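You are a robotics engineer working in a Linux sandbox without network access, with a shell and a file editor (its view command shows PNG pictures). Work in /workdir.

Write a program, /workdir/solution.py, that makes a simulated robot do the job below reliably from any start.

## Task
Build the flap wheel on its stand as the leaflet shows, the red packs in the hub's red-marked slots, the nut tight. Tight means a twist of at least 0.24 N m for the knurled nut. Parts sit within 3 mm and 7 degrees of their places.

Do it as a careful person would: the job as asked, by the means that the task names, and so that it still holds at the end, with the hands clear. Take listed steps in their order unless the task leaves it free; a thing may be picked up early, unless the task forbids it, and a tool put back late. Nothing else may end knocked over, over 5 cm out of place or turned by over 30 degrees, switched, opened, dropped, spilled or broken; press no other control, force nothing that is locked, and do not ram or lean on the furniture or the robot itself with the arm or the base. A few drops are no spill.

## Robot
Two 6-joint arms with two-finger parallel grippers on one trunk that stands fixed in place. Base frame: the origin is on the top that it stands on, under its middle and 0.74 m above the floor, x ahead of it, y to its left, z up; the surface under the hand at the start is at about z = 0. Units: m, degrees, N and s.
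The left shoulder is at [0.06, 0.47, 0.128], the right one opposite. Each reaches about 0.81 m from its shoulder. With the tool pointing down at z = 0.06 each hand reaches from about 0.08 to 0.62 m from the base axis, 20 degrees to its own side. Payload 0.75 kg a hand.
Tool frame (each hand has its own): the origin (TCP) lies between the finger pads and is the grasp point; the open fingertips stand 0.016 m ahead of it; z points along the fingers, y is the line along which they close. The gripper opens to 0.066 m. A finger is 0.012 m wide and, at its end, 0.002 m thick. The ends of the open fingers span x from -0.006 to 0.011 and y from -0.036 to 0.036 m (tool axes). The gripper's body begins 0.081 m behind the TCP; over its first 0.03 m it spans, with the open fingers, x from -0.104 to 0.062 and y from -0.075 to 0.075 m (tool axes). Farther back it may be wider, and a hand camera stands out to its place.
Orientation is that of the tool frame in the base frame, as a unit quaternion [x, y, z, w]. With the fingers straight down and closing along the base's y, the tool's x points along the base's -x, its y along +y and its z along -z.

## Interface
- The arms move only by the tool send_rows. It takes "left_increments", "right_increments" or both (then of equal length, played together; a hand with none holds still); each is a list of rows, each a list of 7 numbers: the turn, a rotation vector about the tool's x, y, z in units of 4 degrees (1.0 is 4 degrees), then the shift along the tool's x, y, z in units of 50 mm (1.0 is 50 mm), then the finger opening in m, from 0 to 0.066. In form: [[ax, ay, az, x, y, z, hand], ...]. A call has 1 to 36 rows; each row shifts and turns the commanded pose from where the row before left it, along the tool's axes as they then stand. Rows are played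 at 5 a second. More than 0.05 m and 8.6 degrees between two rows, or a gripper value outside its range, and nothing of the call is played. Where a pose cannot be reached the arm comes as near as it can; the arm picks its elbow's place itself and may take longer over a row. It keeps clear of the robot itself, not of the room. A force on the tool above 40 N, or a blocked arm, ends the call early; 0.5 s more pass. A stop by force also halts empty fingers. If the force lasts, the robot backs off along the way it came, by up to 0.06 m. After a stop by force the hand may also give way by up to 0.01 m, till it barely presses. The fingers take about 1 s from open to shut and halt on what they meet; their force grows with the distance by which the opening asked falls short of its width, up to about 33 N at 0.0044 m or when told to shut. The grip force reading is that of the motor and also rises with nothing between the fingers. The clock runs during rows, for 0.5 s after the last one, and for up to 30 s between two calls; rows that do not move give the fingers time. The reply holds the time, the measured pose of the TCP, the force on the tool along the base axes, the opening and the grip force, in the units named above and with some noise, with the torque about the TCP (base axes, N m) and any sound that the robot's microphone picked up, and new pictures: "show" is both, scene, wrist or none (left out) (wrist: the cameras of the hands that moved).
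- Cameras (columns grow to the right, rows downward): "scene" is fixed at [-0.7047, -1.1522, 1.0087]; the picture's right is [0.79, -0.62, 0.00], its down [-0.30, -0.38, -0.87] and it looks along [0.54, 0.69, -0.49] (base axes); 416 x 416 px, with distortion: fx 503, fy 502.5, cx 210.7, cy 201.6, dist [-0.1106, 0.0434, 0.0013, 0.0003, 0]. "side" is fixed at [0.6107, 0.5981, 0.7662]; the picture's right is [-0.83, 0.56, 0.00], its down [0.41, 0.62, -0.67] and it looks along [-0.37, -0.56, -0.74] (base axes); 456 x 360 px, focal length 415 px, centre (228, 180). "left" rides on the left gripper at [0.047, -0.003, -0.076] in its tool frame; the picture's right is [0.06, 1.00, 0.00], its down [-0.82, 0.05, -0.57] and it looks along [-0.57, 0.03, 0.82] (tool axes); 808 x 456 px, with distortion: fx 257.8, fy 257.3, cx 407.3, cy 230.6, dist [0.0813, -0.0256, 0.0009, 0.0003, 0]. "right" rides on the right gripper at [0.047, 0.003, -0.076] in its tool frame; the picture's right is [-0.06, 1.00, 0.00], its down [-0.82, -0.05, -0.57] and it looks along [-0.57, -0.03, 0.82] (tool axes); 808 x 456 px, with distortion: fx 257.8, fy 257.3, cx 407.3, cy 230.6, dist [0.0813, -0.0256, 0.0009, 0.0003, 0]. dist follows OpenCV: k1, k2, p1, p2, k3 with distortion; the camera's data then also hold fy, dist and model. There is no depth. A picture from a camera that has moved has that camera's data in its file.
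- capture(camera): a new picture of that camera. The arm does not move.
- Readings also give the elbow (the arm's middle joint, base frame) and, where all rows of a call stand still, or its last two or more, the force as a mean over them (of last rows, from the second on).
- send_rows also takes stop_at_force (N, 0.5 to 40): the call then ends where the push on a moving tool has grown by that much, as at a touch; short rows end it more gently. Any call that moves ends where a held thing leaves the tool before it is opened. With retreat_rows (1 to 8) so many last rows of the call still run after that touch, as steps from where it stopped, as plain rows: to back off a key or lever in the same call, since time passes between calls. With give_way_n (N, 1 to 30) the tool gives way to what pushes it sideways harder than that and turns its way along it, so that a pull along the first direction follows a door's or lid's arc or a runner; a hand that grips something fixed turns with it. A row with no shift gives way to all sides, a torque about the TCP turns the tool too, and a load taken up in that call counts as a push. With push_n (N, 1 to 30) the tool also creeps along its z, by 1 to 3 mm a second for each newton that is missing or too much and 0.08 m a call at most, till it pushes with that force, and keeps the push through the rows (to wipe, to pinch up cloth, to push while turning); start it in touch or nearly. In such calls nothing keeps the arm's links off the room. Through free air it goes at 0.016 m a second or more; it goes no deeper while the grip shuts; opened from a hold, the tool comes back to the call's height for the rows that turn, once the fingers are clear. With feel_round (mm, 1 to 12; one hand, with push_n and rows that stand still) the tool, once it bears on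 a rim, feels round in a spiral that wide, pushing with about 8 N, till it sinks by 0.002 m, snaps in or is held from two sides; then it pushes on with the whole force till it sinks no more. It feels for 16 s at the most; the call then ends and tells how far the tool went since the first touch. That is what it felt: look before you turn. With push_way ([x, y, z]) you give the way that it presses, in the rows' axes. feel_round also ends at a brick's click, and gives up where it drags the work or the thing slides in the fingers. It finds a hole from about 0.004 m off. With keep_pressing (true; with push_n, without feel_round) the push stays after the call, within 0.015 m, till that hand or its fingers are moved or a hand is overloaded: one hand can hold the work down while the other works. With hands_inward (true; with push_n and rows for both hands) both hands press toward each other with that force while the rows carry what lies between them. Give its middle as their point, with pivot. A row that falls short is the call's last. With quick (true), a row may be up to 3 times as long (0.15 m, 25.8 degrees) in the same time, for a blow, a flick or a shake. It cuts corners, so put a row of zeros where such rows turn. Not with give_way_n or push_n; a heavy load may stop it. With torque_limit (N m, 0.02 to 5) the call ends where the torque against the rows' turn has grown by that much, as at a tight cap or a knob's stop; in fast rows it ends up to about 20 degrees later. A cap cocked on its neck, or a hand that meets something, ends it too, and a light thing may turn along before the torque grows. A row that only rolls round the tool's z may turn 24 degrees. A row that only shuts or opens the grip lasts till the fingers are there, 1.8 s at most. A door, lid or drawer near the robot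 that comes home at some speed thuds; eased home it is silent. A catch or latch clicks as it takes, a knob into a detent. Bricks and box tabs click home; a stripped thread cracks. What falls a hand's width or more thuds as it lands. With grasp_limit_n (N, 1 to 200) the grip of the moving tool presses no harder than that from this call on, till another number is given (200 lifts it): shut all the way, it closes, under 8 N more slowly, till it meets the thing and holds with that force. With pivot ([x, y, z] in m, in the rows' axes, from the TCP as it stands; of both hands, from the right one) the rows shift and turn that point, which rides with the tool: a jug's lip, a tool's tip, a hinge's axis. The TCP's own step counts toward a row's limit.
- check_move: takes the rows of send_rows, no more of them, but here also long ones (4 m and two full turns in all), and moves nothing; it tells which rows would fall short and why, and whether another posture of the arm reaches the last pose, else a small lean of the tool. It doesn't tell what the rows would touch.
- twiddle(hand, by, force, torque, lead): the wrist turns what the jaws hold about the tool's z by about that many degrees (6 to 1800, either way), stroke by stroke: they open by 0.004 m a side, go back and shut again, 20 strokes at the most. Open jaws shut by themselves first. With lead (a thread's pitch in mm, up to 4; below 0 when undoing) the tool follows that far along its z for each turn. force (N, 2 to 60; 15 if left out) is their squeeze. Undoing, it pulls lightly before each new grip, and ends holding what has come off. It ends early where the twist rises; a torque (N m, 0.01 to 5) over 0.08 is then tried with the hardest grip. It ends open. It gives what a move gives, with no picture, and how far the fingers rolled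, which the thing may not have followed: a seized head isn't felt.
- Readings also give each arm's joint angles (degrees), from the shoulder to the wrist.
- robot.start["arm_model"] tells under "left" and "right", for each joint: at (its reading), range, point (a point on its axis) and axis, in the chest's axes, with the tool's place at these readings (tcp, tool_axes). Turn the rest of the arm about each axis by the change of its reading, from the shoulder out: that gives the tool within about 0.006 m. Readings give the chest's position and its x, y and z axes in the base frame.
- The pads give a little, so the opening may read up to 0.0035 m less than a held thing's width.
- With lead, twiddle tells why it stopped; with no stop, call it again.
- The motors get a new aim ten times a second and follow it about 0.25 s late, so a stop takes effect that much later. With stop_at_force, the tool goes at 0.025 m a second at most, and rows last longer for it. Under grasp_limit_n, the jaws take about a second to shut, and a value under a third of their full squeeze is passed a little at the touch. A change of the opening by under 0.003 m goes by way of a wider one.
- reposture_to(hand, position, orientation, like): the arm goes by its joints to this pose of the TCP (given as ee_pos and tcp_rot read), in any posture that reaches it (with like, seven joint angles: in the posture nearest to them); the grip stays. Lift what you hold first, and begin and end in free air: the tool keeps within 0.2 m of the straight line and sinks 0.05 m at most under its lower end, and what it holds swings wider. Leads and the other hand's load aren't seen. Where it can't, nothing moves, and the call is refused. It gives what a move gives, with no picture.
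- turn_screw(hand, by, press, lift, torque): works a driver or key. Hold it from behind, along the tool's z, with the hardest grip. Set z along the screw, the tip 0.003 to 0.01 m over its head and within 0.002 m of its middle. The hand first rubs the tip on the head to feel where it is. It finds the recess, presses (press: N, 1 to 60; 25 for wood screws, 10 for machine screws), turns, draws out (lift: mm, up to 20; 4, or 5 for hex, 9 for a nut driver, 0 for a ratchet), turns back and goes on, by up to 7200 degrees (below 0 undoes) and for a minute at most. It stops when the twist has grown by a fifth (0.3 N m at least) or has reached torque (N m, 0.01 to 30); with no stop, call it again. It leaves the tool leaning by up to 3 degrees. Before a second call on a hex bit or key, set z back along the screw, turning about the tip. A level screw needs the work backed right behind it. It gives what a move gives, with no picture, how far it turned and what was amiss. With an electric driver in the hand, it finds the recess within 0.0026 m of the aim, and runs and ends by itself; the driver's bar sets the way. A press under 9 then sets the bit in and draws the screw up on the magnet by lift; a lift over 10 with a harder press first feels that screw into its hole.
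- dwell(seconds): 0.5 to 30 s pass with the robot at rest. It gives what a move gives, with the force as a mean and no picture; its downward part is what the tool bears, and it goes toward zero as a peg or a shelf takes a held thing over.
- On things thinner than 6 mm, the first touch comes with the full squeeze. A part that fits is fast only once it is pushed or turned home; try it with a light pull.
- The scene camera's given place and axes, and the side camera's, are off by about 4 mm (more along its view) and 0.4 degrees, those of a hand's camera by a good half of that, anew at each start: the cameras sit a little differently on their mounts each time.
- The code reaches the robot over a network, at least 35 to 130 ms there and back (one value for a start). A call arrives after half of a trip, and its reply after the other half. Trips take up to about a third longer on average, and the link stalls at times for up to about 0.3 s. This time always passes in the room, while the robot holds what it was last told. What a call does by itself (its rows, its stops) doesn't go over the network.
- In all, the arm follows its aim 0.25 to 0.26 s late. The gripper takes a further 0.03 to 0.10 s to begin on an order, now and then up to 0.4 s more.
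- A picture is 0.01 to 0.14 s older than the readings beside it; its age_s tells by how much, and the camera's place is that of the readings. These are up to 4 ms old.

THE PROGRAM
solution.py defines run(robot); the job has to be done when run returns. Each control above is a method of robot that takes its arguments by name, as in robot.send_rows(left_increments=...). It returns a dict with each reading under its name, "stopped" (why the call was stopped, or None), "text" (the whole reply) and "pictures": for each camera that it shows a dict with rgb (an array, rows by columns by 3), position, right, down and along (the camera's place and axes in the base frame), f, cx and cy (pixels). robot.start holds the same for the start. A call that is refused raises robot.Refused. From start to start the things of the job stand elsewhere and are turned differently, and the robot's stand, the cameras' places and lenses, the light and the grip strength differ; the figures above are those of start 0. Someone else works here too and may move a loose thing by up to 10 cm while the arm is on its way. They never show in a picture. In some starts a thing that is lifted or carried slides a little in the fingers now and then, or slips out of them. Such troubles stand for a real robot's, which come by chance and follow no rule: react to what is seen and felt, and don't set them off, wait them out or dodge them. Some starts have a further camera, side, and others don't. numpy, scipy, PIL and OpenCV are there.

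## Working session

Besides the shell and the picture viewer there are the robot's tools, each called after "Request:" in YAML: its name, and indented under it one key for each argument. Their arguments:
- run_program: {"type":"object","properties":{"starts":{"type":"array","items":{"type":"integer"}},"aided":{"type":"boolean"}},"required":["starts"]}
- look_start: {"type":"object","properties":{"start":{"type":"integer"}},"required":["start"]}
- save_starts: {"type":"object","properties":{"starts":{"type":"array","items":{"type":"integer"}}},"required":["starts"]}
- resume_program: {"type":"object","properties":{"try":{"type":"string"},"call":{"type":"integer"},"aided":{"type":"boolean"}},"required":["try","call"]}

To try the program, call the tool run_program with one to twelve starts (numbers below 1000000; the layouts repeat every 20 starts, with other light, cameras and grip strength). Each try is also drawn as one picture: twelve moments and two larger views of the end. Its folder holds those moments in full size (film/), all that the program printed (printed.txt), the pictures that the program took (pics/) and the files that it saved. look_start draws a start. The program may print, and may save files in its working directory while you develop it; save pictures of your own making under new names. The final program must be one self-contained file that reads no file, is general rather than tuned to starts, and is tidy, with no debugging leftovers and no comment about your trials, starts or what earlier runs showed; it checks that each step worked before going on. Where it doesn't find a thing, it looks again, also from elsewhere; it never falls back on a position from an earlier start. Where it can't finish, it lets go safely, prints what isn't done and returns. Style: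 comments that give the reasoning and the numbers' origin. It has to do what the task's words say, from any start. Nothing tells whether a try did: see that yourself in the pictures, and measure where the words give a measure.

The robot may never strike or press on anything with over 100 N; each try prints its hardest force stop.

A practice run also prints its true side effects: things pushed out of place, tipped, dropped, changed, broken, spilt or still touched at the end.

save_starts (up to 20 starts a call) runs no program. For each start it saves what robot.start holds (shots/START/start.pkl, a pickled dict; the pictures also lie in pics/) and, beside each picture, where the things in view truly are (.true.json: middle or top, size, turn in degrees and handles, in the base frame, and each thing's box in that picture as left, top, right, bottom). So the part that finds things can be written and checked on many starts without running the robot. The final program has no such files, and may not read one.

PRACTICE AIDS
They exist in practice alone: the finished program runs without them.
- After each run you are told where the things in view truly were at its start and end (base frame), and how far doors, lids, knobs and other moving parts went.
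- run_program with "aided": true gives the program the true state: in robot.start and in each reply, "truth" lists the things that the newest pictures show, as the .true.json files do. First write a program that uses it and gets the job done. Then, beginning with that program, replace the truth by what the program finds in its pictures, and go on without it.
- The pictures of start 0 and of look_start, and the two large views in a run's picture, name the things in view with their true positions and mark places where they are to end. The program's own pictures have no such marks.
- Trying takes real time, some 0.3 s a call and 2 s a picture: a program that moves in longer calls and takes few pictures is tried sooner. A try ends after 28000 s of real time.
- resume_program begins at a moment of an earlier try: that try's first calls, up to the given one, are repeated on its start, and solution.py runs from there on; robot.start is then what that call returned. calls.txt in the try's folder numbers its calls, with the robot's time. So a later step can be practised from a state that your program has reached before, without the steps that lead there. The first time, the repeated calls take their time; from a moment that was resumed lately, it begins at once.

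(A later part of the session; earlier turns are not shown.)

```bash
cd /workdir && cat src/i_plan.py src/j_job.py
```

```text
# ---------------------------------------------------------------- planning holds and ways

HOVER = 45 * MM  # over a hold on the table; the fingertips then clear the tallest part by 10 mm
LOOSEN = 6 * MM  # by so much the jaws open to let go
# Where the middle of the fingertips goes. Packs are held by the flaps, so far out that the fingers
# fit between two neighbours; flat parts as low as is safe.
TIP_AT = dict(red=(5, 0, 14), green=(5, 0, 14), hub=(0, 0, 13), flange=(0, 0, 1.3), cover=(0, 0, 1.3),
              spacer=(0, 0, 1.3), nut=(0, 0, 2.5))


def raised(T, height):
    return shift(0, 0, height) @ T


def holds(kind, fitting):
    """Ways to hold a part, as (cost, the tool's pose in the part's frame).

    To fit a pack, the camera must be on the side of its root; to fit a round part, the tool must be upright.
    """
    pack = kind in PACKS
    pitches = (-4, 4, -12, 12, 20) if pack else (0,)
    if not fitting:
        pitches = (0, 10, -10, 20, -20, 30, -30)
    yaws = (22.5, 67.5) if kind == "hub" else (0, 180) if pack and not fitting else (0,)
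    # The tips' middle is 3 mm off the tool's axis; the nut has to be on that axis to be turned.
    middle = shift(0 if kind == "nut" and fitting else -3 * MM, 0, -TIP)
    return [(abs(pitch - pitches[0]) / 10,
             hand_down((np.array(TIP_AT[kind]) + UP * 5 * abs(np.sin(pitch * DEG))) * MM, yaw * DEG, pitch * DEG) @ middle)
            for pitch in pitches for yaw in yaws]


def alike(kind, T):
    """The poses in which a part looks just as it does at T."""
    count = 1 if kind in PACKS else 4 if kind == "hub" else 24
    return [T @ spin(k * 2 * np.pi / count) for k in range(count)]


def openings(kind):
    return [min(WIDTH[kind] + room, OPEN) for room in (18 * MM, 10 * MM)]


def rate(arm, tool, rise, opening, things):
    """The cost of coming straight down on a pose, or None if that cannot be done."""
    if not arm.reaches(np.array([tool, raised(tool, rise)])).all() or arm.refuses(tool):
        return None
    room = np.inf
    for height in np.linspace(0, rise, 4):
        room = min(room, hand_clearance(raised(tool, height), opening, things))
        if room < 0:
            return None
    spare = arm.spare(raised(tool, rise))
    return 2 * np.exp(-room / (6 * MM)) + 2 * np.exp(-spare / (20 * MM)) + abs(arm.joints(tool)[5]) / 6


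def best_way(arm, poses, hold, rise, widths, things):
    """The cheapest (cost, part's pose, opening) among some poses of a part, for one way to hold it."""
    found = []
    for n, opening in enumerate(widths):
        for T in poses:
            cost = rate(arm, T @ hold, rise, opening, things)
            if cost is not None:
                found.append((cost + n, T, opening))
        if found:
            return min(found, key=lambda way: way[0])
    return None


def lifted(arm, T, z):
    """Straight up from T to a height; nearer to the shoulder, where that would be out of reach."""
    T = raised(T, max(z - T[2, 3], 0))
    inward = unit((arm.chain.shoulder - T[:3, 3]) * (1, 1, 0))
    while arm.spare(T) < 5 * MM:
        T = shift(*inward * 5 * MM) @ T
    return T


def route(arm, goal, things):
    """Postures that lead to a pose: up, across with all joints turning evenly, and down. The lowest clear one."""
    def room(q, above_parts):
        T = arm.tool(q)
        P = np.vstack([fingers(max(arm.width, arm.grip))] + ([apply(arm.held.T, arm.held.shape.P)] if arm.held else []))
        P, body = apply(T, P), apply(T, BODY)
        # A part may have been moved to where it is not known to be, so the way across clears the tallest.
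        floor = P[:, 2].min() - HUB_HEIGHT + 6 * MM if above_parts else np.inf
        return min(clearance(P, things), clearance(body, things) - BODY_MARGIN, floor)

    start, tried = arm.T, []
    ends = min(room(arm.q, False), room(arm.solve(goal), False))
    low = min(start[2, 3], goal[2, 3])
    for via in (False, True):
        for z in [low] + [z for z in (0.10, 0.13, 0.16, 0.19, 0.23, 0.28) if z > low + 0.01]:
            a, b = lifted(arm, start, z), lifted(arm, goal, z)
            up, down = arm.straight(a), arm.straight(goal, b)
            stops = [up[-1], arm.solve(b)]
            if via:
                middle = arm.solve(hand_down((0.27, 0.25 * arm.side, max(z, 0.16))))
                stops.insert(1, np.r_[middle[:5], np.mean(stops, 0)[5]])
            across = [q for p, r in zip(stops, stops[1:]) for q in arm.swing(r, p)]
            # Near its ends the way need not be freer than they are.
            worst = min([room(q, True) - 12 * MM for q in across[::2]]
                        + [room(q, False) - min(ends - 1 * MM, 3 * MM) for q in (up + down)[::2]])
            if worst > 0:
                return up + across + down
            tried.append((worst, up + across + down))
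    return max(tried, key=lambda pair: pair[0])[1]


# ---------------------------------------------------------------- the job

class Trouble(Exception):
    """A step went wrong in a way that a fresh look and another try may mend."""


# Where the left hand takes its first pictures: the TCP's place, yaw and pitch. The right one mirrors them.
# Between them they show the bench from the robot to the leaflet, and the stand's usual area from all sides.
PARK = (0.25, 0.40, 0.24)
SURVEY = [((0.27, 0.34, 0.22), 45, 8), ((0.22, 0.12, 0.19), 20, 10), ((0.27, 0.16, 0.20), -70, 0),
          ((0.24, 0.13, 0.21), -150, 12), ((0.12, 0.18, 0.24), -90, 15), ((0.12, 0.22, 0.24), 0, 25),
          ((0.27, 0.24, 0.24), 0, 33), ((0.31, 0.22, 0.24), 0, 5), ((0.34, 0.26, 0.24), 10, -22), (PARK, 0, 0)]
# The narrow places that a part's underside meets (the stud's top, the square's, the hub's): their height,
# and how wide a miss the play and the chamfers catch there.
MOUTHS = dict(flange=((STUD_TOP, 6 * MM), (SQUARE_TOP, 3 * MM)), hub=((STUD_TOP, 3.5 * MM), (SQUARE_TOP, 1.8 * MM)),
              red=((SEAT["cover"], 1.5 * MM),), green=((SEAT["cover"], 1.5 * MM),),
              cover=((STUD_TOP, 2 * MM),), spacer=((STUD_TOP, 1.5 * MM),), nut=((STUD_TOP, 1.5 * MM),))
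STROKE = 140 * DEG  # the wrist turns the nut from so far on one side to so far on the other
TIGHT = 0.24  # N m
# How far a held part may have moved in the tool's frame: if it has kept still, and if it has slid.
STILL = np.array([0.3 * DEG, 0.5 * DEG, 0.5 * DEG, 0.7 * MM, 0.3 * MM, 0.7 * MM])
SLID = np.array([1 * DEG, 4 * DEG, 3 * DEG, 2 * MM, 0.7 * MM, 2 * MM])


class Job:
    def __init__(self, robot):
        self.robot = robot
        self.arms = [Arm(robot, hand) for hand in HANDS]
        self.fixtures = [Thing("mast", np.eye(4))] \
            + [Thing("foot", shift(*arm.chain.shoulder[:2], 0)) for arm in self.arms]
        self.stand, self.loose, self.built = None, [], []
        self.lost = []  # parts that are not where they were last known to be

    def things(self, without=None):
        every = self.fixtures + ([self.stand] if self.stand else []) + self.loose + self.built
        return [thing for thing in every if thing is not without]

    def neighbours(self, part):
        return [thing for thing in self.things(part) if apart(thing.T, part.T) < thing.shape.radius + 0.08]

    def lose(self, part):
        self.loose.remove(part)
        self.lost.append(part)

    # ------------------------------------------------------------ moving and looking

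    def look(self, arm):
        pictures = arm.reply.get("pictures") or {}
        if arm.hand not in pictures:
            pictures = self.robot.capture(camera=arm.hand)["pictures"]
        view = View(arm, pictures[arm.hand])
        view.blocked = finger_mask(view, arm.mount, arm.width)
        return view

    def go(self, arm, path, **options):
        done = arm.follow(path, **options)
        self.check_hold(arm)
        if not done and not arm.reply["stopped"]:
            arm.barred.append(arm.tool(path[-1]))
        if not done:
            raise Trouble(arm.reply["stopped"] or "a pose was out of reach")

    def check_hold(self, arm):
        held = arm.held
        if held and arm.width < WIDTH[held.kind] / 2:
            self.lost.append(Thing(held.kind, level(arm.T @ held.T)))
            arm.held = None
            raise Trouble(f"the {held.kind} has slipped out of the fingers")

    def park(self, arm):
        goal = hand_down(np.multiply(PARK, (1, arm.side, 1)))
        if np.linalg.norm(gap(arm.T, goal)[3:]) > 30 * MM:
            self.go(arm, route(arm, goal, self.things()))

    def travel(self, arm, goal, **options):
        """Takes a hand through free air to a pose, with the other one out of the way."""
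        self.park(self.arms[arm is self.arms[0]])
        self.go(arm, route(arm, goal, self.things()), **options)

    # ------------------------------------------------------------ the first look round

    def look_round(self):
        views = []
        for arm in self.arms:
            arm.grip = OPEN
            self.park(self.arms[arm is self.arms[0]])
            self.park(arm)
            for position, yaw, pitch in SURVEY:
                goal = hand_down(np.multiply(position, (1, arm.side, 1)), yaw * arm.side * DEG, pitch * DEG)
                self.go(arm, arm.swing(arm.solve(goal)), look=True)
                views.append(self.look(arm))
        return views

    def survey(self):
        views = []
        for arm in self.arms:
            view = View(arm, self.robot.start["pictures"][arm.hand])
            arm.mount = arm.first_mount = find_mount(view, arm.mount, arm.width)[0]
            views.append(self.look(arm))
        for arm in self.arms:
            self.go(arm, arm.swing(arm.solve(hand_down(np.multiply(PARK, (1, arm.side, 1))))))
        views += self.look_round()
        for arm in self.arms:
            arm.table_tint, arm.dazzled = table_tint([view for view in views if view.arm is arm])
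        self.stand, sightings = find_stand(self.arms, views, self.fixtures)
        self.fixtures += [find_leaflet(views, self.fixtures)[0]] + find_bins(views)
        self.loose = find_parts(views, STEPS, self.things())
        calibrate(self.arms, views, sightings + sight_parts(views, self.loose, self.fixtures + [self.stand]))
        for kind in HEIGHT:
            missing = STEPS.count(kind) - sum(part.kind == kind for part in self.loose)
            self.lost += [Thing(kind, self.stand.T) for _ in range(missing)]

    # ------------------------------------------------------------ looking again

    def review(self, views):
        """Looks in these views for the lost parts."""
        for part in find_parts(views, [part.kind for part in self.lost], self.things()):
            self.lost.remove(min((p for p in self.lost if p.kind == part.kind), key=lambda p: apart(p.T, part.T)))
            self.loose.append(part)

    def look_at(self, point, count=3):
        """Pictures of a point of the bench and a hand's breadth round it, from different sides."""
        ways = []
        for arm in self.arms:
            for yaw in np.arange(-180, 180, 30) * DEG:
                for pitch in (25 * DEG, 5 * DEG):
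                    T = hand_down((0, 0, 0), yaw, pitch) @ arm.mount
                    ray = T[:3, :3] @ unit((0, -0.42, 1))  # through the middle of what the fingers leave free
                    T = pose(T[:3, :3], point - 0.28 * ray) @ inv(arm.mount)
                    cost = rate(arm, T, 0, OPEN, self.things())
                    if cost is not None:
                        ways.append((cost + np.linalg.norm(T[:3, 3] - arm.T[:3, 3]), arm, T))
        views = []
        while ways and len(views) < count:
            _, arm, T = min(ways, key=lambda way: way[0])
            arm.grip = OPEN
            self.travel(arm, T, look=True)
            views.append(self.look(arm))
            ways = [(cost + 2 * (other is not arm), other, B) for cost, other, B in ways
                    if abs(wrap(heading(B) - heading(T))) > 45 * DEG]
        return views

    def search(self, kind):
        views = []
        for part in [part for part in self.lost if part.kind == kind]:
            views += self.look_at(part.T[:3, 3] * (1, 1, 0))
            self.review(views)
            if any(part.kind == kind for part in self.loose):
                return
        self.review(views + self.look_round())
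        if not any(part.kind == kind for part in self.loose):
            raise Trouble(f"the {kind} is nowhere to be seen")

    # ------------------------------------------------------------ choosing

    def seats(self, kind):
        """The poses in which the next part of this kind may end."""
        if kind not in PACKS:
            return alike(kind, raised(self.stand.T, SEAT[kind]))
        hub = next((thing.T for thing in self.built if thing.kind == "hub"), raised(self.stand.T, SEAT["hub"]))
        first = 0 if kind == "red" else 45  # the hub's marks lie on its axes
        slots = [hub @ spin((first + 90 * k) * DEG) @ shift(PACK_RADIUS, 0, 0) for k in range(4)]
        return [T for T in slots if all(apart(T, thing.T) > 15 * MM for thing in self.built)]

    def ways_to_fit(self, kind):
        """For each arm and hold with which a part can be fitted: (cost, arm, hold, seat)."""
        rise = MOUTHS[kind][0][0] - SEAT[kind] + 6 * MM
        ways = []
        for arm in self.arms:
            for cost, hold in holds(kind, True):
                way = best_way(arm, self.seats(kind), raised(hold, 2 * MM), rise, [WIDTH[kind] + LOOSEN], self.things())
                if way:
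                    ways.append((cost + way[0], arm, hold, way[1]))
        return sorted(ways, key=lambda way: way[0])

    def can_fit(self, arm, seat):
        """Whether the held part can still be fitted as it now sits in the jaws."""
        kind, tool = arm.held.kind, seat @ inv(arm.held.T)
        pitch = np.arcsin(tool[2, 0])  # below -14 degrees, the stud hides a pack's root from the camera
        rise = MOUTHS[kind][0][0] - SEAT[kind] + 6 * MM
        if kind in PACKS and pitch < -14 * DEG or kind == "nut" and lean(tool @ DOWN) > 5 * DEG:
            return False
        return arm.spare(raised(tool, rise)) > 4 * MM and hand_clearance(tool, arm.width, self.things()) > -3 * MM

    def way_to_pick(self, arm, part, hold, T=None, extra=()):
        poses = alike(part.kind, part.T if T is None else T)
        return best_way(arm, poses, hold, HOVER, openings(part.kind), self.things(part) + list(extra))

    def plan(self, kind):
        """The next move for a part of this kind: (arm, part, hold, pick, where to, whether that is its seat)."""
        fits = self.ways_to_fit(kind)
        parts = [part for part in self.loose if part.kind == kind]
        plans = []
        for part in parts:
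            for cost, arm, hold, seat in fits:
                pick = self.way_to_pick(arm, part, hold)
                if pick:
                    plans.append((cost + pick[0], (arm, part, hold, pick, seat, True)))
        plans = plans or [plan for part in parts for plan in self.relays(part, fits)]
        return min(plans, key=lambda plan: plan[0])[1] if plans else None

    def picks(self, part, extra=()):
        """All ways to take a part up, lazily: (cost, arm, hold, pick)."""
        for cost, hold in holds(part.kind, False):
            for arm in self.arms:
                pick = self.way_to_pick(arm, part, hold, extra=extra)
                if pick:
                    yield cost + pick[0], arm, hold, pick

    def wheel(self):
        """The room that the finished wheel takes."""
        return Thing("wheel", self.stand.T)

    def clear_way(self):
        """A move for a part that the growing wheel would shut in."""
        for part in self.loose:
            if apart(part.T, self.stand.T) < 0.16 and not any(self.picks(part, [self.wheel()])):
                plans = self.relays(part, self.ways_to_fit(part.kind))
                if plans:
                    return min(plans, key=lambda plan: plan[0])[1]
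        return None

    def relays(self, part, fits):
        """Ways to move a part to a place on the table from which it can be taken to its seat."""
        return self.places(part, sorted(self.picks(part), key=lambda way: way[0]), fits)

    def places(self, part, picks, fits):
        kind, wheel = part.kind, [self.wheel()]
        things = self.things(part) + wheel
        free = cv2.distanceTransform((~covered(things, 0)).astype(np.uint8), cv2.DIST_L2, 3) * CELL
        cells = (free > part.shape.radius + 12 * MM) & (np.abs(MAP - (0.28, 0)) < (0.18, 0.36)).all(2)
        cells &= (np.indices(cells.shape) % 5 == 0).all(0)
        turns = np.arange(0, 360, 30 if kind in PACKS else 360) * DEG
        spots = np.array([shift(*xy, 0) @ spin(yaw) for xy in MAP[cells] for yaw in turns])
        base_cost = np.repeat(3 * np.exp(-(free[cells] - part.shape.radius) / (20 * MM)), len(turns))

        def ease(ways):
            """For each spot, the least cost at which one of these ways of holding reaches it."""
            least = np.full(len(spots), np.inf)
            for cost, arm, hold, _ in ways:
                for like in alike(kind, np.eye(4))[::1 if kind in PACKS + ("hub",) else 3]:
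                    tools = raised(spots @ like @ hold, HOVER)
                    here = cost + 2 * np.exp(-arm.spare(tools) / (20 * MM))
                    least = np.minimum(least, np.where(arm.reaches(tools), here, np.inf))
            return least

        costs, plans = base_cost + ease(picks) + ease(fits), []
        for n in np.argsort(costs)[:120]:
            if np.isinf(costs[n]) or len(plans) >= 4:
                break
            onward = next((cost + way[0] for cost, arm, hold, _ in fits
                           for way in [self.way_to_pick(arm, part, hold, spots[n], wheel)] if way), None)
            for cost, arm, hold, pick in picks if onward is not None else ():
                put = best_way(arm, alike(kind, spots[n]), hold, HOVER, [WIDTH[kind] + LOOSEN], things)
                if put:
                    plans.append((base_cost[n] + onward + cost + put[0], (arm, part, hold, pick, put[1], False)))
                    break
        return plans
```

```bash
cd /workdir && cat src/k_do.py dev/harness.py dev/run1.py dev/run_survey.py dev/ed.py dev/sum.py
```

```text
    # ------------------------------------------------------------ picking and putting down

    def measure(self, view, part):
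        """A part's pose in a close view, in which the arm's last errors show as a slight lean and lift."""
        near = self.neighbours(part)
        turns = np.arange(-8, 9, 4) if part.kind in PACKS + ("hub",) else [0]
        fit = lock_on_part([view], part.kind, part.T, near, 8 * MM, turns)
        sigma = [0.2 * DEG, 0.2 * DEG, 3 * DEG * (len(turns) > 1), 2 * MM, 2 * MM, 1.2 * MM]
        return fit_pose([view], part.shape, fit.T, sigma, near, (4, 3, 2, 1.5))

    def pick(self, arm, part, hold, way):
        _, part.T, arm.grip = way
        self.travel(arm, raised(part.T @ hold, HOVER), look=True)
        view = self.look(arm)
        fit = self.measure(view, part)
        if fit.overall < 0.4 or paint_share([view], part.kind, fit.T) < 0.4:
            self.lose(part)
            raise Trouble(f"the {part.kind} is not where it was")
        part.T = fit.T
        tool = part.T @ hold
        over = raised(tool, max(HEIGHT[part.kind] + 4 * MM - apply(hold, TIP * UP)[2], 0))
        self.go(arm, arm.straight(over))
        arm.settle(over, (1 * DEG, 1.2 * MM, 2.5 * MM), tries=4)
        self.go(arm, arm.straight(tool), pace=8 * MM, touch=True)
        arm.settle(tool, (1 * DEG, 1.5 * MM, 1 * MM), tries=3)
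        arm.jaws(0)
        if not -5 * MM < arm.width - WIDTH[part.kind] < 2 * MM:
            self.lose(part)
            raise Trouble(f"the jaws closed to {arm.width / MM:.0f} mm on the {part.kind}")
        held = inv(arm.T) @ part.T
        held[1, 3] = 0
        arm.held = Thing(part.kind, held)
        self.loose.remove(part)
        self.go(arm, arm.straight(raised(arm.T, HOVER)), look=True)
        self.gauge_held(self.look(arm))

    def gauge_held(self, view):
        """Finds the part's pose in the jaws. One picture tells its tilt poorly, so a slide has to be plain."""
        arm, held = view.arm, view.arm.held
        self.check_hold(arm)
        others = [(view, thing.shape, view.back @ thing.T) for thing in [self.stand] + self.built]

        def fitted(T, sigma):
            fit = Fit(lambda x: [(view, held.shape, inv(arm.mount) @ nudge(x) @ T)], sigma, hidden=lambda x: others)
            fit.T = nudge(fit.x) @ T
            return fit

        turns = np.outer(np.arange(-16, 17, 4) * DEG, held.T[1, :3])
        shifts = lattice((9 * MM, 1.5 * MM), None, (12 * MM, 2 * MM)) @ view.tool[:3, :3].T
        starts = seek([view], held.shape, view.tool @ held.T, turns, shifts, keep=2)
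        slid = max((fitted(T, SLID) for T in [held.T] + [inv(view.tool) @ T for T in starts]), key=lambda f: f.overall)
        still = fitted(held.T, STILL)
        fit = slid if slid.overall > max(still.overall + 0.05, 0.4) else still
        held.T = fit.T
        return fit

    def let_go(self, arm, rise):
        T = arm.T @ arm.held.T
        part, arm.held = Thing(arm.held.kind, T), None
        arm.jaws(arm.width + LOOSEN + 2 * MM)
        self.go(arm, arm.straight(raised(arm.T, rise)), pace=15 * MM, look=True)
        return part

    def put_down(self, arm, T):
        self.travel(arm, raised(T @ inv(arm.held.T), HOVER), look=True)
        self.gauge_held(self.look(arm))
        tool = T @ inv(arm.held.T)
        self.go(arm, arm.straight(raised(tool, 5 * MM)))
        arm.edge_toward(raised(tool, -1.5 * MM), (0.7 * DEG, 3 * MM, 1 * MM), touch=True)
        part = self.let_go(arm, HOVER)
        part.T = level(part.T)
        self.loose.append(part)

    # ------------------------------------------------------------ fitting

    def gauge(self, view):
        """Fits the stand, and the hub with its play on the square, to one picture.

        The result's `local` is the small motion from the map's frame to that in which this arm works here.
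        """
        held = view.arm.held
        pivot = raised(self.stand.T, SEAT["cover"])
        hub = [thing for thing in self.built if thing.kind == "hub"]
        rest = [thing for thing in self.built + self.loose if thing not in hub and apart(thing.T, pivot) < 0.16]
        in_hand = [(view, held.shape, view.back @ view.tool @ held.T)] if held else []

        def local(x):
            return pivot @ nudge(x[:6]) @ inv(pivot)

        def play(x):
            return nudge([0, 0, *x[6:], 0])

        def scene(x):
            back = view.back @ local(x)
            return [(view, self.stand.shape, back @ self.stand.T)] + [(view, h.shape, back @ h.T @ play(x)) for h in hub]

        def hidden(x):
            return in_hand + [(view, thing.shape, view.back @ local(x) @ thing.T) for thing in rest]

        fit = Fit(scene, [0.25 * DEG] * 3 + [1.5 * MM] * 3 + [2 * DEG, 0.3 * MM, 0.3 * MM], (8, 5, 3, 2, 1.5),
                  hidden=hidden)
        fit.local = local(fit.x)
        fit.hub = fit.local @ hub[0].T @ play(fit.x) @ inv(hub[0].T) if hub else None
        return fit

    def aim(self, arm, seat):
        """By a new picture: the tool's pose with the held part seated, and the part's leading point on the tool."""
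        view, held = self.look(arm), arm.held
        self.gauge_held(view)
        fit = self.gauge(view)
        there = (fit.hub if held.kind in PACKS else fit.local) @ seat
        return there @ inv(held.T), apply(held.T, ROOT if held.kind in PACKS else (0, 0, 0))

    def enter(self, arm, seat, mouth, catch, tool, at):
        """Takes the held part's underside through a mouth that lies so high over its seat.

        The arm gives way by about 1 mm a newton, so an aim below the mouth is a light push on a part that misses.
        """
        kind = arm.held.kind
        push = 4 * MM if kind in PACKS else 6 * MM  # a pack's root is on a lever that turns it in the jaws
        within = (0.8 * DEG, catch / 3, 1.5 * MM)
        for aside in np.array([(0, 0), (0, 0), (-1, 0), (1, 0), (0, 1), (0, -1)]) * MM:
            if not self.can_fit(arm, seat):
                break
            over = raised(seat @ shift(*aside, 0) @ inv(seat) @ tool, mouth)
            self.go(arm, arm.straight(raised(over, 4 * MM)), pace=8 * MM)
            arm.settle(raised(over, 3.5 * MM), within, at)
            arm.edge_toward(raised(over, -push), within, at, touch=True, look=True)
            tool, at = self.aim(arm, seat)
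            off = apply(arm.T, at) - apply(tool, at)
            if off[2] < mouth - 1.7 * MM and np.hypot(*off[:2]) < catch + 1 * MM:
                return tool, at
            self.go(arm, arm.straight(raised(arm.T, 8 * MM)), pace=8 * MM)
        raise Trouble(f"the {kind} does not go on")

    def height_of(self, view, part, frame):
        """The fit of a part on the spindle. Its `height` is how far it stands above its seat."""
        others = [Thing(thing.kind, frame @ thing.T) for thing in [self.stand] + self.built if thing is not part]
        seat = frame @ part.T
        starts = [seat] + seek([view], part.shape, seat, [0 * UP], np.outer(np.arange(3, 40, 1.5) * MM, UP))
        sigma = [1 * DEG, 1 * DEG, 2 * DEG * (part.kind in PACKS + ("hub",)), 0.5 * MM, 0.4 * MM, 2 * MM]
        fit = max((fit_pose([view], part.shape, T, sigma, others) for T in starts), key=lambda f: f.overall)
        fit.height = gap(seat, fit.T)[5]
        return fit

    def fit_on(self, arm, seat):
        kind = arm.held.kind
        top = MOUTHS[kind][0][0] - SEAT[kind]
        self.travel(arm, raised(seat @ inv(arm.held.T), top + 14 * MM), look=True)
        tool, at = self.aim(arm, seat)
        for height, catch in MOUTHS[kind]:
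            tool, at = self.enter(arm, seat, height - SEAT[kind], catch, tool, at)
        if kind == "nut":
            return self.tighten(arm, seat, tool, at)
        self.go(arm, arm.straight(raised(tool, -2.5 * MM)), pace=6 * MM, touch=True)
        self.let_go(arm, top + 4 * MM)
        self.check_seat(arm, Thing(kind, seat))

    def check_seat(self, arm, part):
        """Counts a part as fitted only if it is seen in its seat."""
        self.built.append(part)
        view = self.look(arm)
        fit = self.gauge(view)
        if part.kind == "hub":
            part.T = inv(fit.local) @ fit.hub @ part.T
        frame = fit.hub if part.kind in PACKS else fit.local
        fit = self.height_of(view, part, frame)
        if fit.overall < 0.3 or fit.height > 3 * MM:
            self.built.remove(part)
            part.T = inv(frame) @ fit.T
            (self.lost if fit.overall < 0.3 else self.loose).append(part)
            raise Trouble(f"the {part.kind} is not in its seat")

    def tighten(self, arm, seat, tool, at):
        """Runs the nut down in strokes of the wrist, and pulls it tight."""
        arm.edge_toward(raised(tool, 5 * MM), (0.8 * DEG, 0.5 * MM, 1.5 * MM), at, touch=True)  # the thread starts at 8 mm
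        middle = apply(tool, at) + UP * (3 * MM + TIP)
        arm.held, tight = None, False
        for _ in range(12):  # 8 mm at a pitch of 1.25 mm are 8 strokes
            tight = not arm.roll(min(STROKE - arm.wrist_turn, 2 * STROKE), 8 * DEG, torque_limit=0.25) and self.pull(arm)
            arm.jaws(WIDTH["nut"] + 16 * MM)
            if tight:
                break
            arm.roll(-STROKE - arm.wrist_turn, 23 * DEG)
            arm.settle(hand_down(middle, heading(arm.T @ DOWN)), (1 * DEG, 1 * MM, 2 * MM), tries=4)
            arm.jaws(0)
            if arm.width < WIDTH["nut"] - 5 * MM:
                break
        self.go(arm, arm.straight(raised(arm.T, 25 * MM)), pace=15 * MM, look=True)
        nut = Thing("nut", seat)
        self.check_seat(arm, nut)
        if not tight:
            raise Trouble("the nut does not get tight")

    def pull(self, arm):
        """Turns on in small steps. True once the twist is well over what is asked."""
        for _ in range(6):
            arm.roll(3 * DEG, 1 * DEG)
            twist = arm.reply[arm.hand + "_ft_torque"][2]
            if twist > TIGHT + 0.2:
                break
        return twist > TIGHT + 0.1  # the joint's friction is up to 0.1 N m of the reading

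    # ------------------------------------------------------------ the whole job

    def step(self, kind):
        for _ in range(8):
            if not any(part.kind == kind for part in self.loose):
                self.search(kind)
            plan = kind in PACKS and self.clear_way() or self.plan(kind)
            if not plan:
                break
            arm, part, hold, way, T, final = plan
            self.pick(arm, part, hold, way)
            if final:
                return self.fit_on(arm, T)
            self.put_down(arm, T)
        raise Trouble(f"no hand can take the {kind}")

    def recover(self):
        """After a trouble: frees the hands, and puts down what they still hold."""
        for arm in self.arms:
            if not arm.held and arm.grip < arm.width:
                arm.jaws(arm.width + 2 * LOOSEN)
            if arm.T[2, 3] < 0.17:
                arm.follow(arm.straight(lifted(arm, arm.T, 0.17)), pace=15 * MM)
            if arm.held:
                self.set_aside(arm)

    def set_aside(self, arm):
        part = Thing(arm.held.kind, arm.T @ arm.held.T)
        plans = self.places(part, [(0, arm, inv(arm.held.T), None)], self.ways_to_fit(part.kind))
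        self.put_down(arm, min(plans, key=lambda plan: plan[0])[1][4])

    def work(self):
        self.survey()
        troubles = 0
        while len(self.built) < len(STEPS):
            try:
                self.recover() if troubles else None
                self.step(STEPS[len(self.built)])
                troubles = 0
            except Trouble as trouble:
                print("Trouble:", trouble)
                troubles += 1
                if troubles > 5:
                    break
        for arm in self.arms:
            self.park(arm)

# ======== dev harness
import pickle, sys, time, traceback, os
np.set_printoptions(formatter={'float':lambda x:'%.2f'%x}, linewidth=200)
U6=np.array([DEG]*3+[MM]*3)
class Spy:
    def __init__(s,robot,n=0): s.robot=robot; s.n=n; s.start=robot.start; s.Refused=robot.Refused; s.log=open('calls.log','w'); s.full=open('full.pkl','wb'); pickle.dump((n,'start',{},{k:v for k,v in robot.start.items() if k!='pictures'}),s.full)
    def __getattr__(s,name):
        f=getattr(s.robot,name)
        def g(**k):
            t0=time.time(); r=f(**k); dt=time.time()-t0; s.n+=1; s.last=r; pickle.dump((s.n,name,k,{a:b for a,b in r.items() if a!='pictures'}),s.full); s.full.flush()
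            rows=k.get('left_increments') or k.get('right_increments'); h='left' if 'left_increments' in k or k.get('hand')=='left' else 'right'
            extra=[l for l in r.get('text','').split('\n') if not l.startswith(('left_','right_','chest','time_s','left j','right j'))]
            print(s.n,'%.1f'%dt,r.get('time_s'),name,h,len(rows) if rows else '',{a:b for a,b in k.items() if 'incr' not in a},r.get(h+'_ee_pos'),r.get(h+'_gripper_width'),r.get(h+'_grasp_force'),r.get(h+'_force'),r.get('stopped'),extra,file=s.log,flush=True)
            return r
        return g
SPY=[None]
def note(*a): print('[%d]'%SPY[0].n,*a,file=NOTE,flush=True)
NOTE=open('notes.txt','w')
def overlay(view,fit,name):
    sc=2; im=cv2.resize(view.rgb[:330,150:660,::-1],None,fx=sc,fy=sc,interpolation=cv2.INTER_CUBIC)
    for e,T,s in [t for f in (fit if isinstance(fit,list) else [fit]) for t in zip(f.edges,f.poses,f.support)]:
        if e.view is view:
            for p,k in zip(view.project(apply(T,e.P)),s):
                cv2.circle(im,tuple(int(v) for v in ((p-(150,0)+.5)*sc-.5)*16),14,(0,255,0) if k>.4 else (255,0,255),-1,cv2.LINE_AA,4)
    os.makedirs('ov',exist_ok=True); cv2.imwrite('ov/%04d_%s.jpg'%(SPY[0].n,name),im,[1,88])
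def wrapm(cls,name,after=None,before=None):
    f=getattr(cls,name)
    def g(self,*a,**k):
        b=before(self,*a,**k) if before else None
        r=f(self,*a,**k)
        if after: after(self,r,b,*a,**k)
        return r
    setattr(cls,name,g)
def a_measure(J,fit,b,view,part): overlay(view,fit,'measure_'+part.kind); note('measure',part.kind,'q%.2f'%fit.overall,gap(part.T,fit.T)/U6)
LAST={}
def a_gauge(J,fit,b,view,*a,**k):
    overlay(view,[fit]+([LAST['held']] if view.arm.held and LAST.get('view') is view else []),'gauge'); note('gauge q',np.array(fit.quality),[len(e) for e in fit.edges],'local',fit.x[:6]/U6,'hub',fit.x[6:9]/U6[2:5])
def a_held(J,fit,b,view):
    LAST.update(held=fit,view=view); overlay(view,fit,'held'); D=fit.T@inv(b); note('held q%.2f'%fit.overall,len(fit.edges[0]),np.r_[turn_vec(D),D[:3,3]]/U6,'w %.1f'%(view.arm.width/MM))
def a_aim(J,r,b,arm,seat):
    tool,at=r; d=seat[:3,:3].T@(apply(arm.T,at)-apply(tool,at)); note('   part at',d/MM+(0,0,SEAT[arm.held.kind]/MM),'turn',seat[:3,:3].T@error(tool,arm.T)[:3]/DEG)
wrapm(Job,'measure',a_measure); wrapm(Job,'gauge',a_gauge); wrapm(Job,'gauge_held',a_held,lambda J,view:view.arm.held.T.copy()); wrapm(Job,'aim',a_aim)
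def a_height(J,fit,b,view,part,frame): overlay(view,fit,'height'); note('SEATED',part.kind,'q%.2f'%fit.overall,len(fit.edges[0]),'height %.1f'%(fit.height/MM),gap(frame@part.T,fit.T)/U6)
wrapm(Job,'height_of',a_height)
wrapm(Job,'review',lambda J,r,b,views:note('review lost',[p.kind for p in J.lost],'last',[(p.kind,p.T[:2,3]*100) for p in J.loose[-2:]]))
wrapm(Job,'put_down',None,lambda J,arm,T:note('PUT',arm.held.kind,T[:2,3]*100))
_Ti=Trouble.__init__
def _ti(s,*a): _Ti(s,*a); note('TROUBLE',*a)
Trouble.__init__=_ti
wrapm(Job,'pick',None,lambda J,arm,part,hold,way:note('PICK',arm.hand,part.kind,part.T[:2,3]*100,'pitch %.0f'%(lean(hold@DOWN)/DEG)))
wrapm(Arm,'jaws',lambda A,r,b,o,**k:note('jaws %.1f -> %.1f'%(o/MM,A.width/MM),A.reply[A.hand+'_grasp_force']))
wrapm(Arm,'settle',lambda A,r,b,goal,within,at=(0,0,0),**k:note('settle',SPY[0].n-b,error(A.T@shift(*at),goal@shift(*at))/U6),lambda *a,**k:SPY[0].n)
def save(J,name):
    rs=[J.robot]; J.robot=None
    reps=[a.reply for a in J.arms]
    for a in J.arms: a.robot=None; a.reply={k:v for k,v in a.reply.items() if k!='pictures'}
    def plain(t): return (t.kind,t.T,None if t.kind in SHAPES else t.shape.__dict__)
    st=dict(n=SPY[0].n,job={k:(v if k not in('stand','loose','built','fixtures','arms','lost') else None) for k,v in J.__dict__.items()},stand=plain(J.stand),loose=[plain(t) for t in J.loose],lost=[plain(t) for t in J.lost],built=[plain(t) for t in J.built],fixtures=[plain(t) for t in J.fixtures],
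        arms=[dict({k:v for k,v in a.__dict__.items() if k not in('chain','held')},chain=a.chain.__dict__,held=a.held and plain(a.held)) for a in J.arms])
    pickle.dump(st,open('state_%s_%04d.pkl'%(name,SPY[0].n),'wb'))
    J.robot=rs[0]
    for a,r in zip(J.arms,reps): a.robot=rs[0]; a.reply=r
def restore(robot,f):
    st=pickle.load(open(f,'rb')); J=Job.__new__(Job); J.__dict__.update(st['job']); J.robot=robot
    def thing(p):
        if p is None: return None
        sh=None
        if p[2]: sh=Shape(1); sh.__dict__.update(p[2])
        return Thing(p[0],p[1],sh)
    J.stand=thing(st['stand'])
    for k in ('loose','built','fixtures','lost'): setattr(J,k,[thing(p) for p in st.get(k,[])])
    J.arms=[]
    for d in st['arms']:
        a=Arm.__new__(Arm); a.__dict__.update(d); a.robot=robot; c=Chain.__new__(Chain); c.__dict__.update(d['chain']); a.chain=c; a.held=thing(d['held']); J.arms.append(a)
    if robot is not None: robot.n=st['n']
    return J
T0=time.time()
def a_step(J,r,b,kind):
    save(J,kind); note('done',kind,'%.0f'%(time.time()-T0))
wrapm(Job,'step',a_step)
wrapm(Job,'survey',lambda J,r,b:(save(J,'survey'),note('survey',len(J.loose),'%.0f'%(time.time()-T0))))
wrapm(Job,'recover',None,lambda J:save(J,'trouble'))
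wrapm(Job,'pull',lambda J,r,b,arm:note('PULL',r,arm.reply[arm.hand+'_ft_torque']))
def run(robot):
    SPY[0]=robot=Spy(robot)
    try: Job(robot).work()
    except Exception: traceback.print_exc()
    import resource
    print('time %.0f cpu %.0f rss %d'%(time.time()-T0,time.process_time(),resource.getrusage(0).ru_maxrss/1000))
def run(robot):
    SPY[0]=robot=Spy(robot)
    J=Job(robot)
    for arm in J.arms:
        J.go(arm, arm.swing(arm.solve(hand_down(np.multiply(PARK, (1, arm.side, 1))))))
    J.look_round()
def sub(p,a,b,n=1):
    p='/workdir/src/'+p; s=open(p).read(); assert s.count(a)==n,(p,a,s.count(a)); open(p,'w').write(s.replace(a,b))
import sys,glob,re
for d in sorted(glob.glob('/workdir/runs/%s_start*'%sys.argv[1])):
    L=open(d+'/notes.txt').read().split('\n'); out=[]
    for l in L:
        m=re.match(r'\[(\d+)\] (.*)',l)
        if not m: continue
        n,t=m.groups()
        if t.startswith('SEATED'): w=t.split(); out.append('%s:%s/%s'%(w[1][0],w[2][1:],w[5]))
        elif t.startswith('PUT'): out.append('put-'+t.split()[1][0])
        elif t.startswith(('TROUBLE','review','PULL','survey')): out.append('\n   ['+n+'] '+t[:150]+'\n  ')
    print(d.split('/')[-1],' '.join(out))
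```

```bash
cd /workdir && cat dev/replay.py dev/t23.py dev/t25.py dev/t24.py dev/pv.py dev/mont.py; nproc; free -g; ls runs; ls runs/024 runs/025
```

```text
exec(open('/workdir/dev/pv.py').read())
exec('NAME='+open('/workdir/dev/shapes0.py').read().split('NAME=')[1].split('def fingers')[0])
import time
class Replay:
    class Refused(Exception): pass
    def __init__(s,d):
        s.L=loadfull(d); s.k=0; s.start=dict(s.L[0][3]); s.start['pictures']={h:s.pic(d+'/pics/000_%s.png'%h) for h in HANDS}
        s.files=sorted(f for f in glob.glob(d+'/pics/*.png') if not os.path.basename(f).startswith('000'))
    def pic(s,f):
        p=json.load(open(f[:-4]+'.json')); p['rgb']=cv2.imread(f)[...,::-1]; return p
    def next(s,name,k):
        s.k+=1; n,nm,kk,r=s.L[s.k]; assert nm==name and set(kk)==set(k),(n,nm,name); r=dict(r)
        if k.get('show') or name=='capture': f=s.files.pop(0); r['pictures']={f[:-4].split('_')[-1]:s.pic(f)}
        return r
    def send_rows(s,**k): return s.next('send_rows',k)
    def capture(s,**k): return s.next('capture',k)
# survey up to the fixtures, cached per start
exec(open('/workdir/dev/replay.py').read())
def front(d):
    r=Replay(d); J=Job(r); views=[]
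    for arm in J.arms:
        view = View(arm, r.start["pictures"][arm.hand]); arm.mount = arm.first_mount = find_mount(view, arm.mount, arm.width)[0]; views.append(J.look(arm))
    for arm in J.arms: J.go(arm, arm.swing(arm.solve(hand_down(np.multiply(PARK, (1, arm.side, 1))))))
    views+=J.look_round()
    for arm in J.arms: arm.table_tint,arm.dazzled=table_tint([v for v in views if v.arm is arm])
    return J,views
def leafof(s):
    for f in glob.glob(f'/workdir/shots/{s}/pics/*.true.json'):
        for t in json.load(open(f))['things']:
            if t['name']=='leaflet': return shift(*t['centre'][:2],0)@spin((t['yaw']+90)*DEG)@shift(-.0965,0,0)
def cached(d):
    J,views=front(d); c=pickle.load(open(d+'/cache.pkl','rb'))
    for a,e in zip(J.arms,c['arms']): a.__dict__.update(e)
    for v in views: v.update()
    J.stand=Thing('stand',c['stand']); J.fixtures+=[Thing('leaflet',c['leaflet'])]+find_bins(views)
    return J,views
DIRS=sorted(glob.glob('/workdir/runs/02[45]_start*'))
if __name__=='__main__':
  for d in DIRS[int(sys.argv[1])::int(sys.argv[2])]:
    s=int(d.split('start')[1]); t=time.time(); J,views=front(d)
    J.stand,S=find_stand(J.arms,views,J.fixtures); t1=time.time()-t
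    L,q=find_leaflet(views,J.fixtures); B=find_bins(views)
    print(s,[(a.table_tint,bool(a.dazzled)) for a in J.arms],'stand',J.stand.T[:2,3]*100,len(S),'leaf q%.2f'%q,(gap(leafof(s),L.T)[2:5]/U6[2:5] if leafof(s) is not None else '-'),'bins',[b.T[:2,3]*100 for b in B],'%.0f %.0f'%(t1,time.time()-t),flush=True)
    pickle.dump(dict(arms=[{k:getattr(a,k) for k in('errors','offsets','base','mount')} for a in J.arms],stand=J.stand.T,leaflet=L.T),open(d+'/cache.pkl','wb'))
__name__='x'
exec(open('/workdir/dev/t23.py').read())
for d in DIRS[int(sys.argv[1])::int(sys.argv[2])]:
    s=int(d.split('start')[1]); J,views=cached(d); tr=truth(s); taken=covered(J.things(),0); o=[]
    for kind in ('flange','hub','spacer','nut'):
        T=[T for k,T in tr if k==kind][0]; r=SHAPES[kind].radius
        share=paint_map(views,GREY,HEIGHT[kind])*~taken; rim=rim_map(views,r,HEIGHT[kind])*~taken
        for name,sh,b in (('c',share,0),('r',share*0,rim),('s',share,2*rim)):
            S=spots(sh,ring(r,16),9*MM,[0],12,b); k=[i for i,(q,X) in enumerate(S) if apart(X,T)<.018]
            o.append('%s%d/%.2f'%(name if name!='c' else '| '+kind[0]+' c',k[0],S[k[0]][0]) if k else name+'--')
    print(s,*o,flush=True)
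__name__='x'
exec(open('/workdir/dev/t23.py').read())
PAL=np.array([(0,0,0),(0,0,0),(0,0,0),(0,0,255),(255,0,0),(0,200,0),(0,255,255),(128,128,128),(140,190,210),(255,255,255)],np.uint8)
for s,h in ((14,1),(60,0),(93,1),(21,0)):
    J,views=front('/workdir/runs/024_start%d'%s); V=[v for v in views if v.arm is J.arms[h]]
    bench = lattice((0.18, 0.005), (0.3, 0.005), None) + (0.27, 0, 0)
    C=np.vstack([v.colours(uv[seen]) for v in V for uv,seen in [v.pixels(bench)] if seen.any()])
    print(s,np.median(C,0))
    for lo in range(100,260,20):
        k=(C.max(1)>lo)&(C.max(1)<=lo+20)&(np.abs(tint(C)[:,0])<.25)
        if k.sum()>20: print('  ',lo,k.sum(),np.percentile(tint(C[k]),[20,50,80],axis=0).T.round(2).tolist())
    if s==14:
        ims=[]
        for v in (V[3],V[7],V[8],V[9]): ims+=[v.rgb[:300,:,::-1].copy(),PAL[v.paint][:300]]
        tile(ims,2)
exec(open('/workdir/dev/lib.py').read()); exec(open('/workdir/dev/full.py').read())
_h=open('/workdir/dev/harness.py').read(); exec(_h[_h.index('def restore'):])
U6=np.array([DEG]*3+[MM]*3)
np.set_printoptions(formatter={'float':lambda x:'%.2f'%x}, linewidth=200)
def views_of(d,J,only=None):
    L=loadfull(d); files=sorted(f for f in glob.glob(d+'/pics/*.png') if not os.path.basename(f).startswith('000'))
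    shots=[(n,('left' if 'left_increments' in k else 'right') if name=='send_rows' else k['camera']) for n,name,k,r in L if k.get('show') or name=='capture']
    files=files[-len(shots):]; last={}
    rep={}
    for n,name,k,r in L:
        if 'left_ee_pos' in r: last=r
        rep[n]=last
    for (n,h),f in zip(shots,files):
        assert h in f
        if only is not None and n not in only: continue
        arm=J.arms[h=='right']; arm.read(rep[n]); p=json.load(open(f[:-4]+'.json')); p['rgb']=cv2.imread(f)[...,::-1]
        v=View(arm,p); v.blocked=finger_mask(v,arm.mount,arm.width); yield n,v
import sys,cv2,numpy as np
# usage: mont.py out cols scale x0,y0,x1,y1 files...
out,cols,sc,box=sys.argv[1],int(sys.argv[2]),float(sys.argv[3]),sys.argv[4]
ims=[]
for f in sys.argv[5:]:
    b=box
    if '@' in f: f,b=f.split('@')
    im=cv2.imread(f)
    if b!='-':
        x0,y0,x1,y1=map(int,b.split(',')); im=im[y0:y1,x0:x1]
    im=cv2.resize(im,None,fx=sc,fy=sc,interpolation=cv2.INTER_CUBIC if sc>1 else cv2.INTER_AREA)
    cv2.putText(im,f.split('/')[-1][:-4],(3,14),0,.5,(0,255,255),1)
    ims.append(im)
H=max(i.shape[0] for i in ims);W=max(i.shape[1] for i in ims)
ims=[cv2.copyMakeBorder(i,0,H-i.shape[0],0,W-i.shape[1],0) for i in ims]
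while len(ims)%cols: ims.append(np.zeros_like(ims[0]))
cv2.imwrite(out,np.vstack([np.hstack(ims[i:i+cols]) for i in range(0,len(ims),cols)]))
2
               total        used        free      shared  buff/cache   available
Mem:               3           0           2           0           0           3
Swap:              0           0           0
002_start0
003_start0
004_start0
005_start0
005_start3
006_start0
007_start0
008_start3
009_start0
009_start1
009_start2
009_start3
009_start4
009_start5
009_start6
009_start7
009_start8
009_start9
010_start3
011_start3
012_start3
013_start3
014_start3
015_start0
015_start2
015_start3
016_start0
017_start0
018_start0
019_start10
019_start11
019_start12
019_start13
019_start14
019_start15
019_start16
019_start17
024_start14
024_start21
024_start39
024_start44
024_start51
024_start60
024_start69
024_start83
024_start90
024_start93
025_start22
025_start25
025_start26
025_start32
025_start35
025_start36
025_start37
025_start38
025_start47
025_start68ls: cannot access 'runs/024': No such file or directory
ls: cannot access 'runs/025': No such file or directory
```

View /workdir/start0/pics/000_side.png

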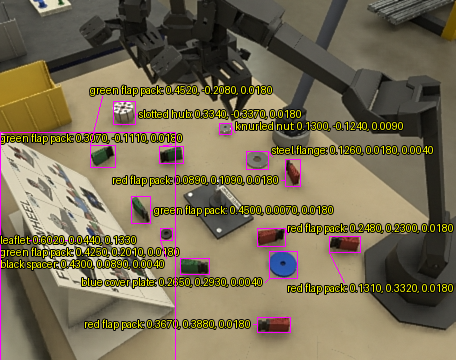

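```bash
cd /workdir && cat dev/lib.py dev/full.py; sed -n '/^NAME=/,/^def fingers/p' dev/shapes0.py; ls runs/024_start14 runs/024_start14/pics | head -60; ls shots; cat runs/024_start14/printed.txt | head -20
```

```text
import glob,pickle,json,sys,os
open('/tmp/all_src.py','w').write(''.join(open(_f).read() for _f in sorted(glob.glob('/workdir/src/*.py')))); exec(compile(open('/tmp/all_src.py').read(),'/tmp/all_src.py','exec'))
np.set_printoptions(precision=4, suppress=True, linewidth=170)
def campose(p):
    R=np.c_[p['right'],p['down'],p['along']]; U,_,Vt=np.linalg.svd(R); return pose(U@Vt,p['position'])
def toolpose(r,h): return pose(Rotation.from_quat(r[h+'_tcp_rot']).as_matrix(),r[h+'_ee_pos'])
def draw(view,items,box=None,sc=3,gain=1.0):
    x0,y0,x1,y1=box or (0,0,*view.size)
    im=view.rgb[y0:y1,x0:x1,::-1]
    if gain!=1: im=(255*(im/255.)**(1/gain)).astype(np.uint8)
    im=cv2.resize(im,None,fx=sc,fy=sc,interpolation=cv2.INTER_CUBIC)
    for e,T in items:
        if not len(e): continue
        uv=view.project(apply(T,e.P)); s=e.support(T) if hasattr(e,'weight') else np.ones(len(uv))
        for p,k in zip(uv,s):
            q=((p-(x0,y0)+.5)*sc-.5)*16
            cv2.circle(im,tuple(int(v) for v in q),int(16*(1 if sc>1.5 else .6)),(0,255,0) if k>.4 else (255,0,255),-1,cv2.LINE_AA,4)
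    return im
def tile(ims,cols,out='/workdir/v/a.png'):
    H=max(i.shape[0] for i in ims);W=max(i.shape[1] for i in ims)
    ims=[cv2.copyMakeBorder(i,0,H-i.shape[0],0,W-i.shape[1],0) for i in ims]
    while len(ims)%cols: ims.append(np.zeros_like(ims[0]))
    cv2.imwrite(out,np.vstack([np.hstack(ims[i:i+cols]) for i in range(0,len(ims),cols)]))
def loadfull(d):
    L=[]; f=open(d+'/full.pkl','rb')
    while True:
        try: L.append(pickle.load(f))
        except EOFError: return L
class FR: pass
def track(L):
    """per call: hand, aim (joint), q, reply"""
    start=L[0][3]; out=[]; arms={}
    for h in HANDS:
        a=Arm.__new__(Arm); a.hand=h; a.chain=Chain(start,h); a.errors,a.offsets,a.base=np.zeros(15),np.zeros(6),np.eye(4); a.read(start); a.cmd=toolpose(start,h); a.aim=a.q.copy(); arms[h]=a
    for n,name,k,r in L[1:]:
        for h in HANDS:
            rows=k.get(h+'_increments')
            if rows is None: continue
            a=arms[h]; q0=a.q.copy(); aim0=a.aim.copy()
            for row in rows: a.cmd=a.cmd@pose(turn(np.array(row[:3])*4*DEG),np.array(row[3:6])*.05)
            a.aim=a.solve(a.cmd); a.read(r)
            T,J=a.chain.forward(a.q,True)
            out.append(dict(n=n,h=h,rows=len(rows),q0=q0,aim0=aim0,q=a.q.copy(),aim=a.aim.copy(),r=r,J=J,T=T,k=k))
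    return out
NAME={'steel flange':'flange','slotted hub':'hub','red flap pack':'red','green flap pack':'green','blue cover plate':'cover','black spacer':'spacer','knurled nut':'nut'}
def truth(s):
    th={}
    for f in glob.glob(f'/workdir/shots/{s}/pics/*.true.json'):
        for t in json.load(open(f))['things']:
            if t['name'] in NAME: th[(t['name'],tuple(t['centre']))]=(NAME[t['name']],shift(t['centre'][0],t['centre'][1],0)@spin(t['yaw']*DEG))
    return [th[k] for k in sorted(th)]
def fingers(w):
runs/024_start14:
cache.pkl
calls.log
calls.txt
film
film.png
full.pkl
notes.txt
pics
printed.txt
solution.py

runs/024_start14/pics:
000_left.json
000_left.png
000_right.json
000_right.png
000_scene.json
000_scene.png
000_side.json
000_side.png
004_left.json
004_left.png
005_left.json
005_left.png
007_left.json
007_left.png
008_left.json
008_left.png
010_left.json
010_left.png
011_left.json
011_left.png
013_left.json
013_left.png
014_left.json
014_left.png
015_left.json
015_left.png
017_left.json
017_left.png
018_right.json
018_right.png
020_right.json
020_right.png
021_right.json
021_right.png
023_right.json
023_right.png
024_right.json
024_right.png
026_right.json
026_right.png
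027_right.json
027_right.png
029_right.json
029_right.png
030_right.json
030_right.png
031_right.json
0
1
10
11
12
13
14
15
16
17
18
19
2
20
21
22
23
24
25
26
27
28
29
3
30
31
32
33
34
35
36
37
38
39
4
40
41
42
43
44
45
46
47
48
49
5
50
51
52
53
54
55
56
57
58
59
6
60
61
62
63
64
65
66
67
68
69
7
70
71
72
73
74
75
76
77
78
79
8
80
81
82
83
84
85
86
87
88
89
9
90
91
92
93
94
95
96
97
98
99
```

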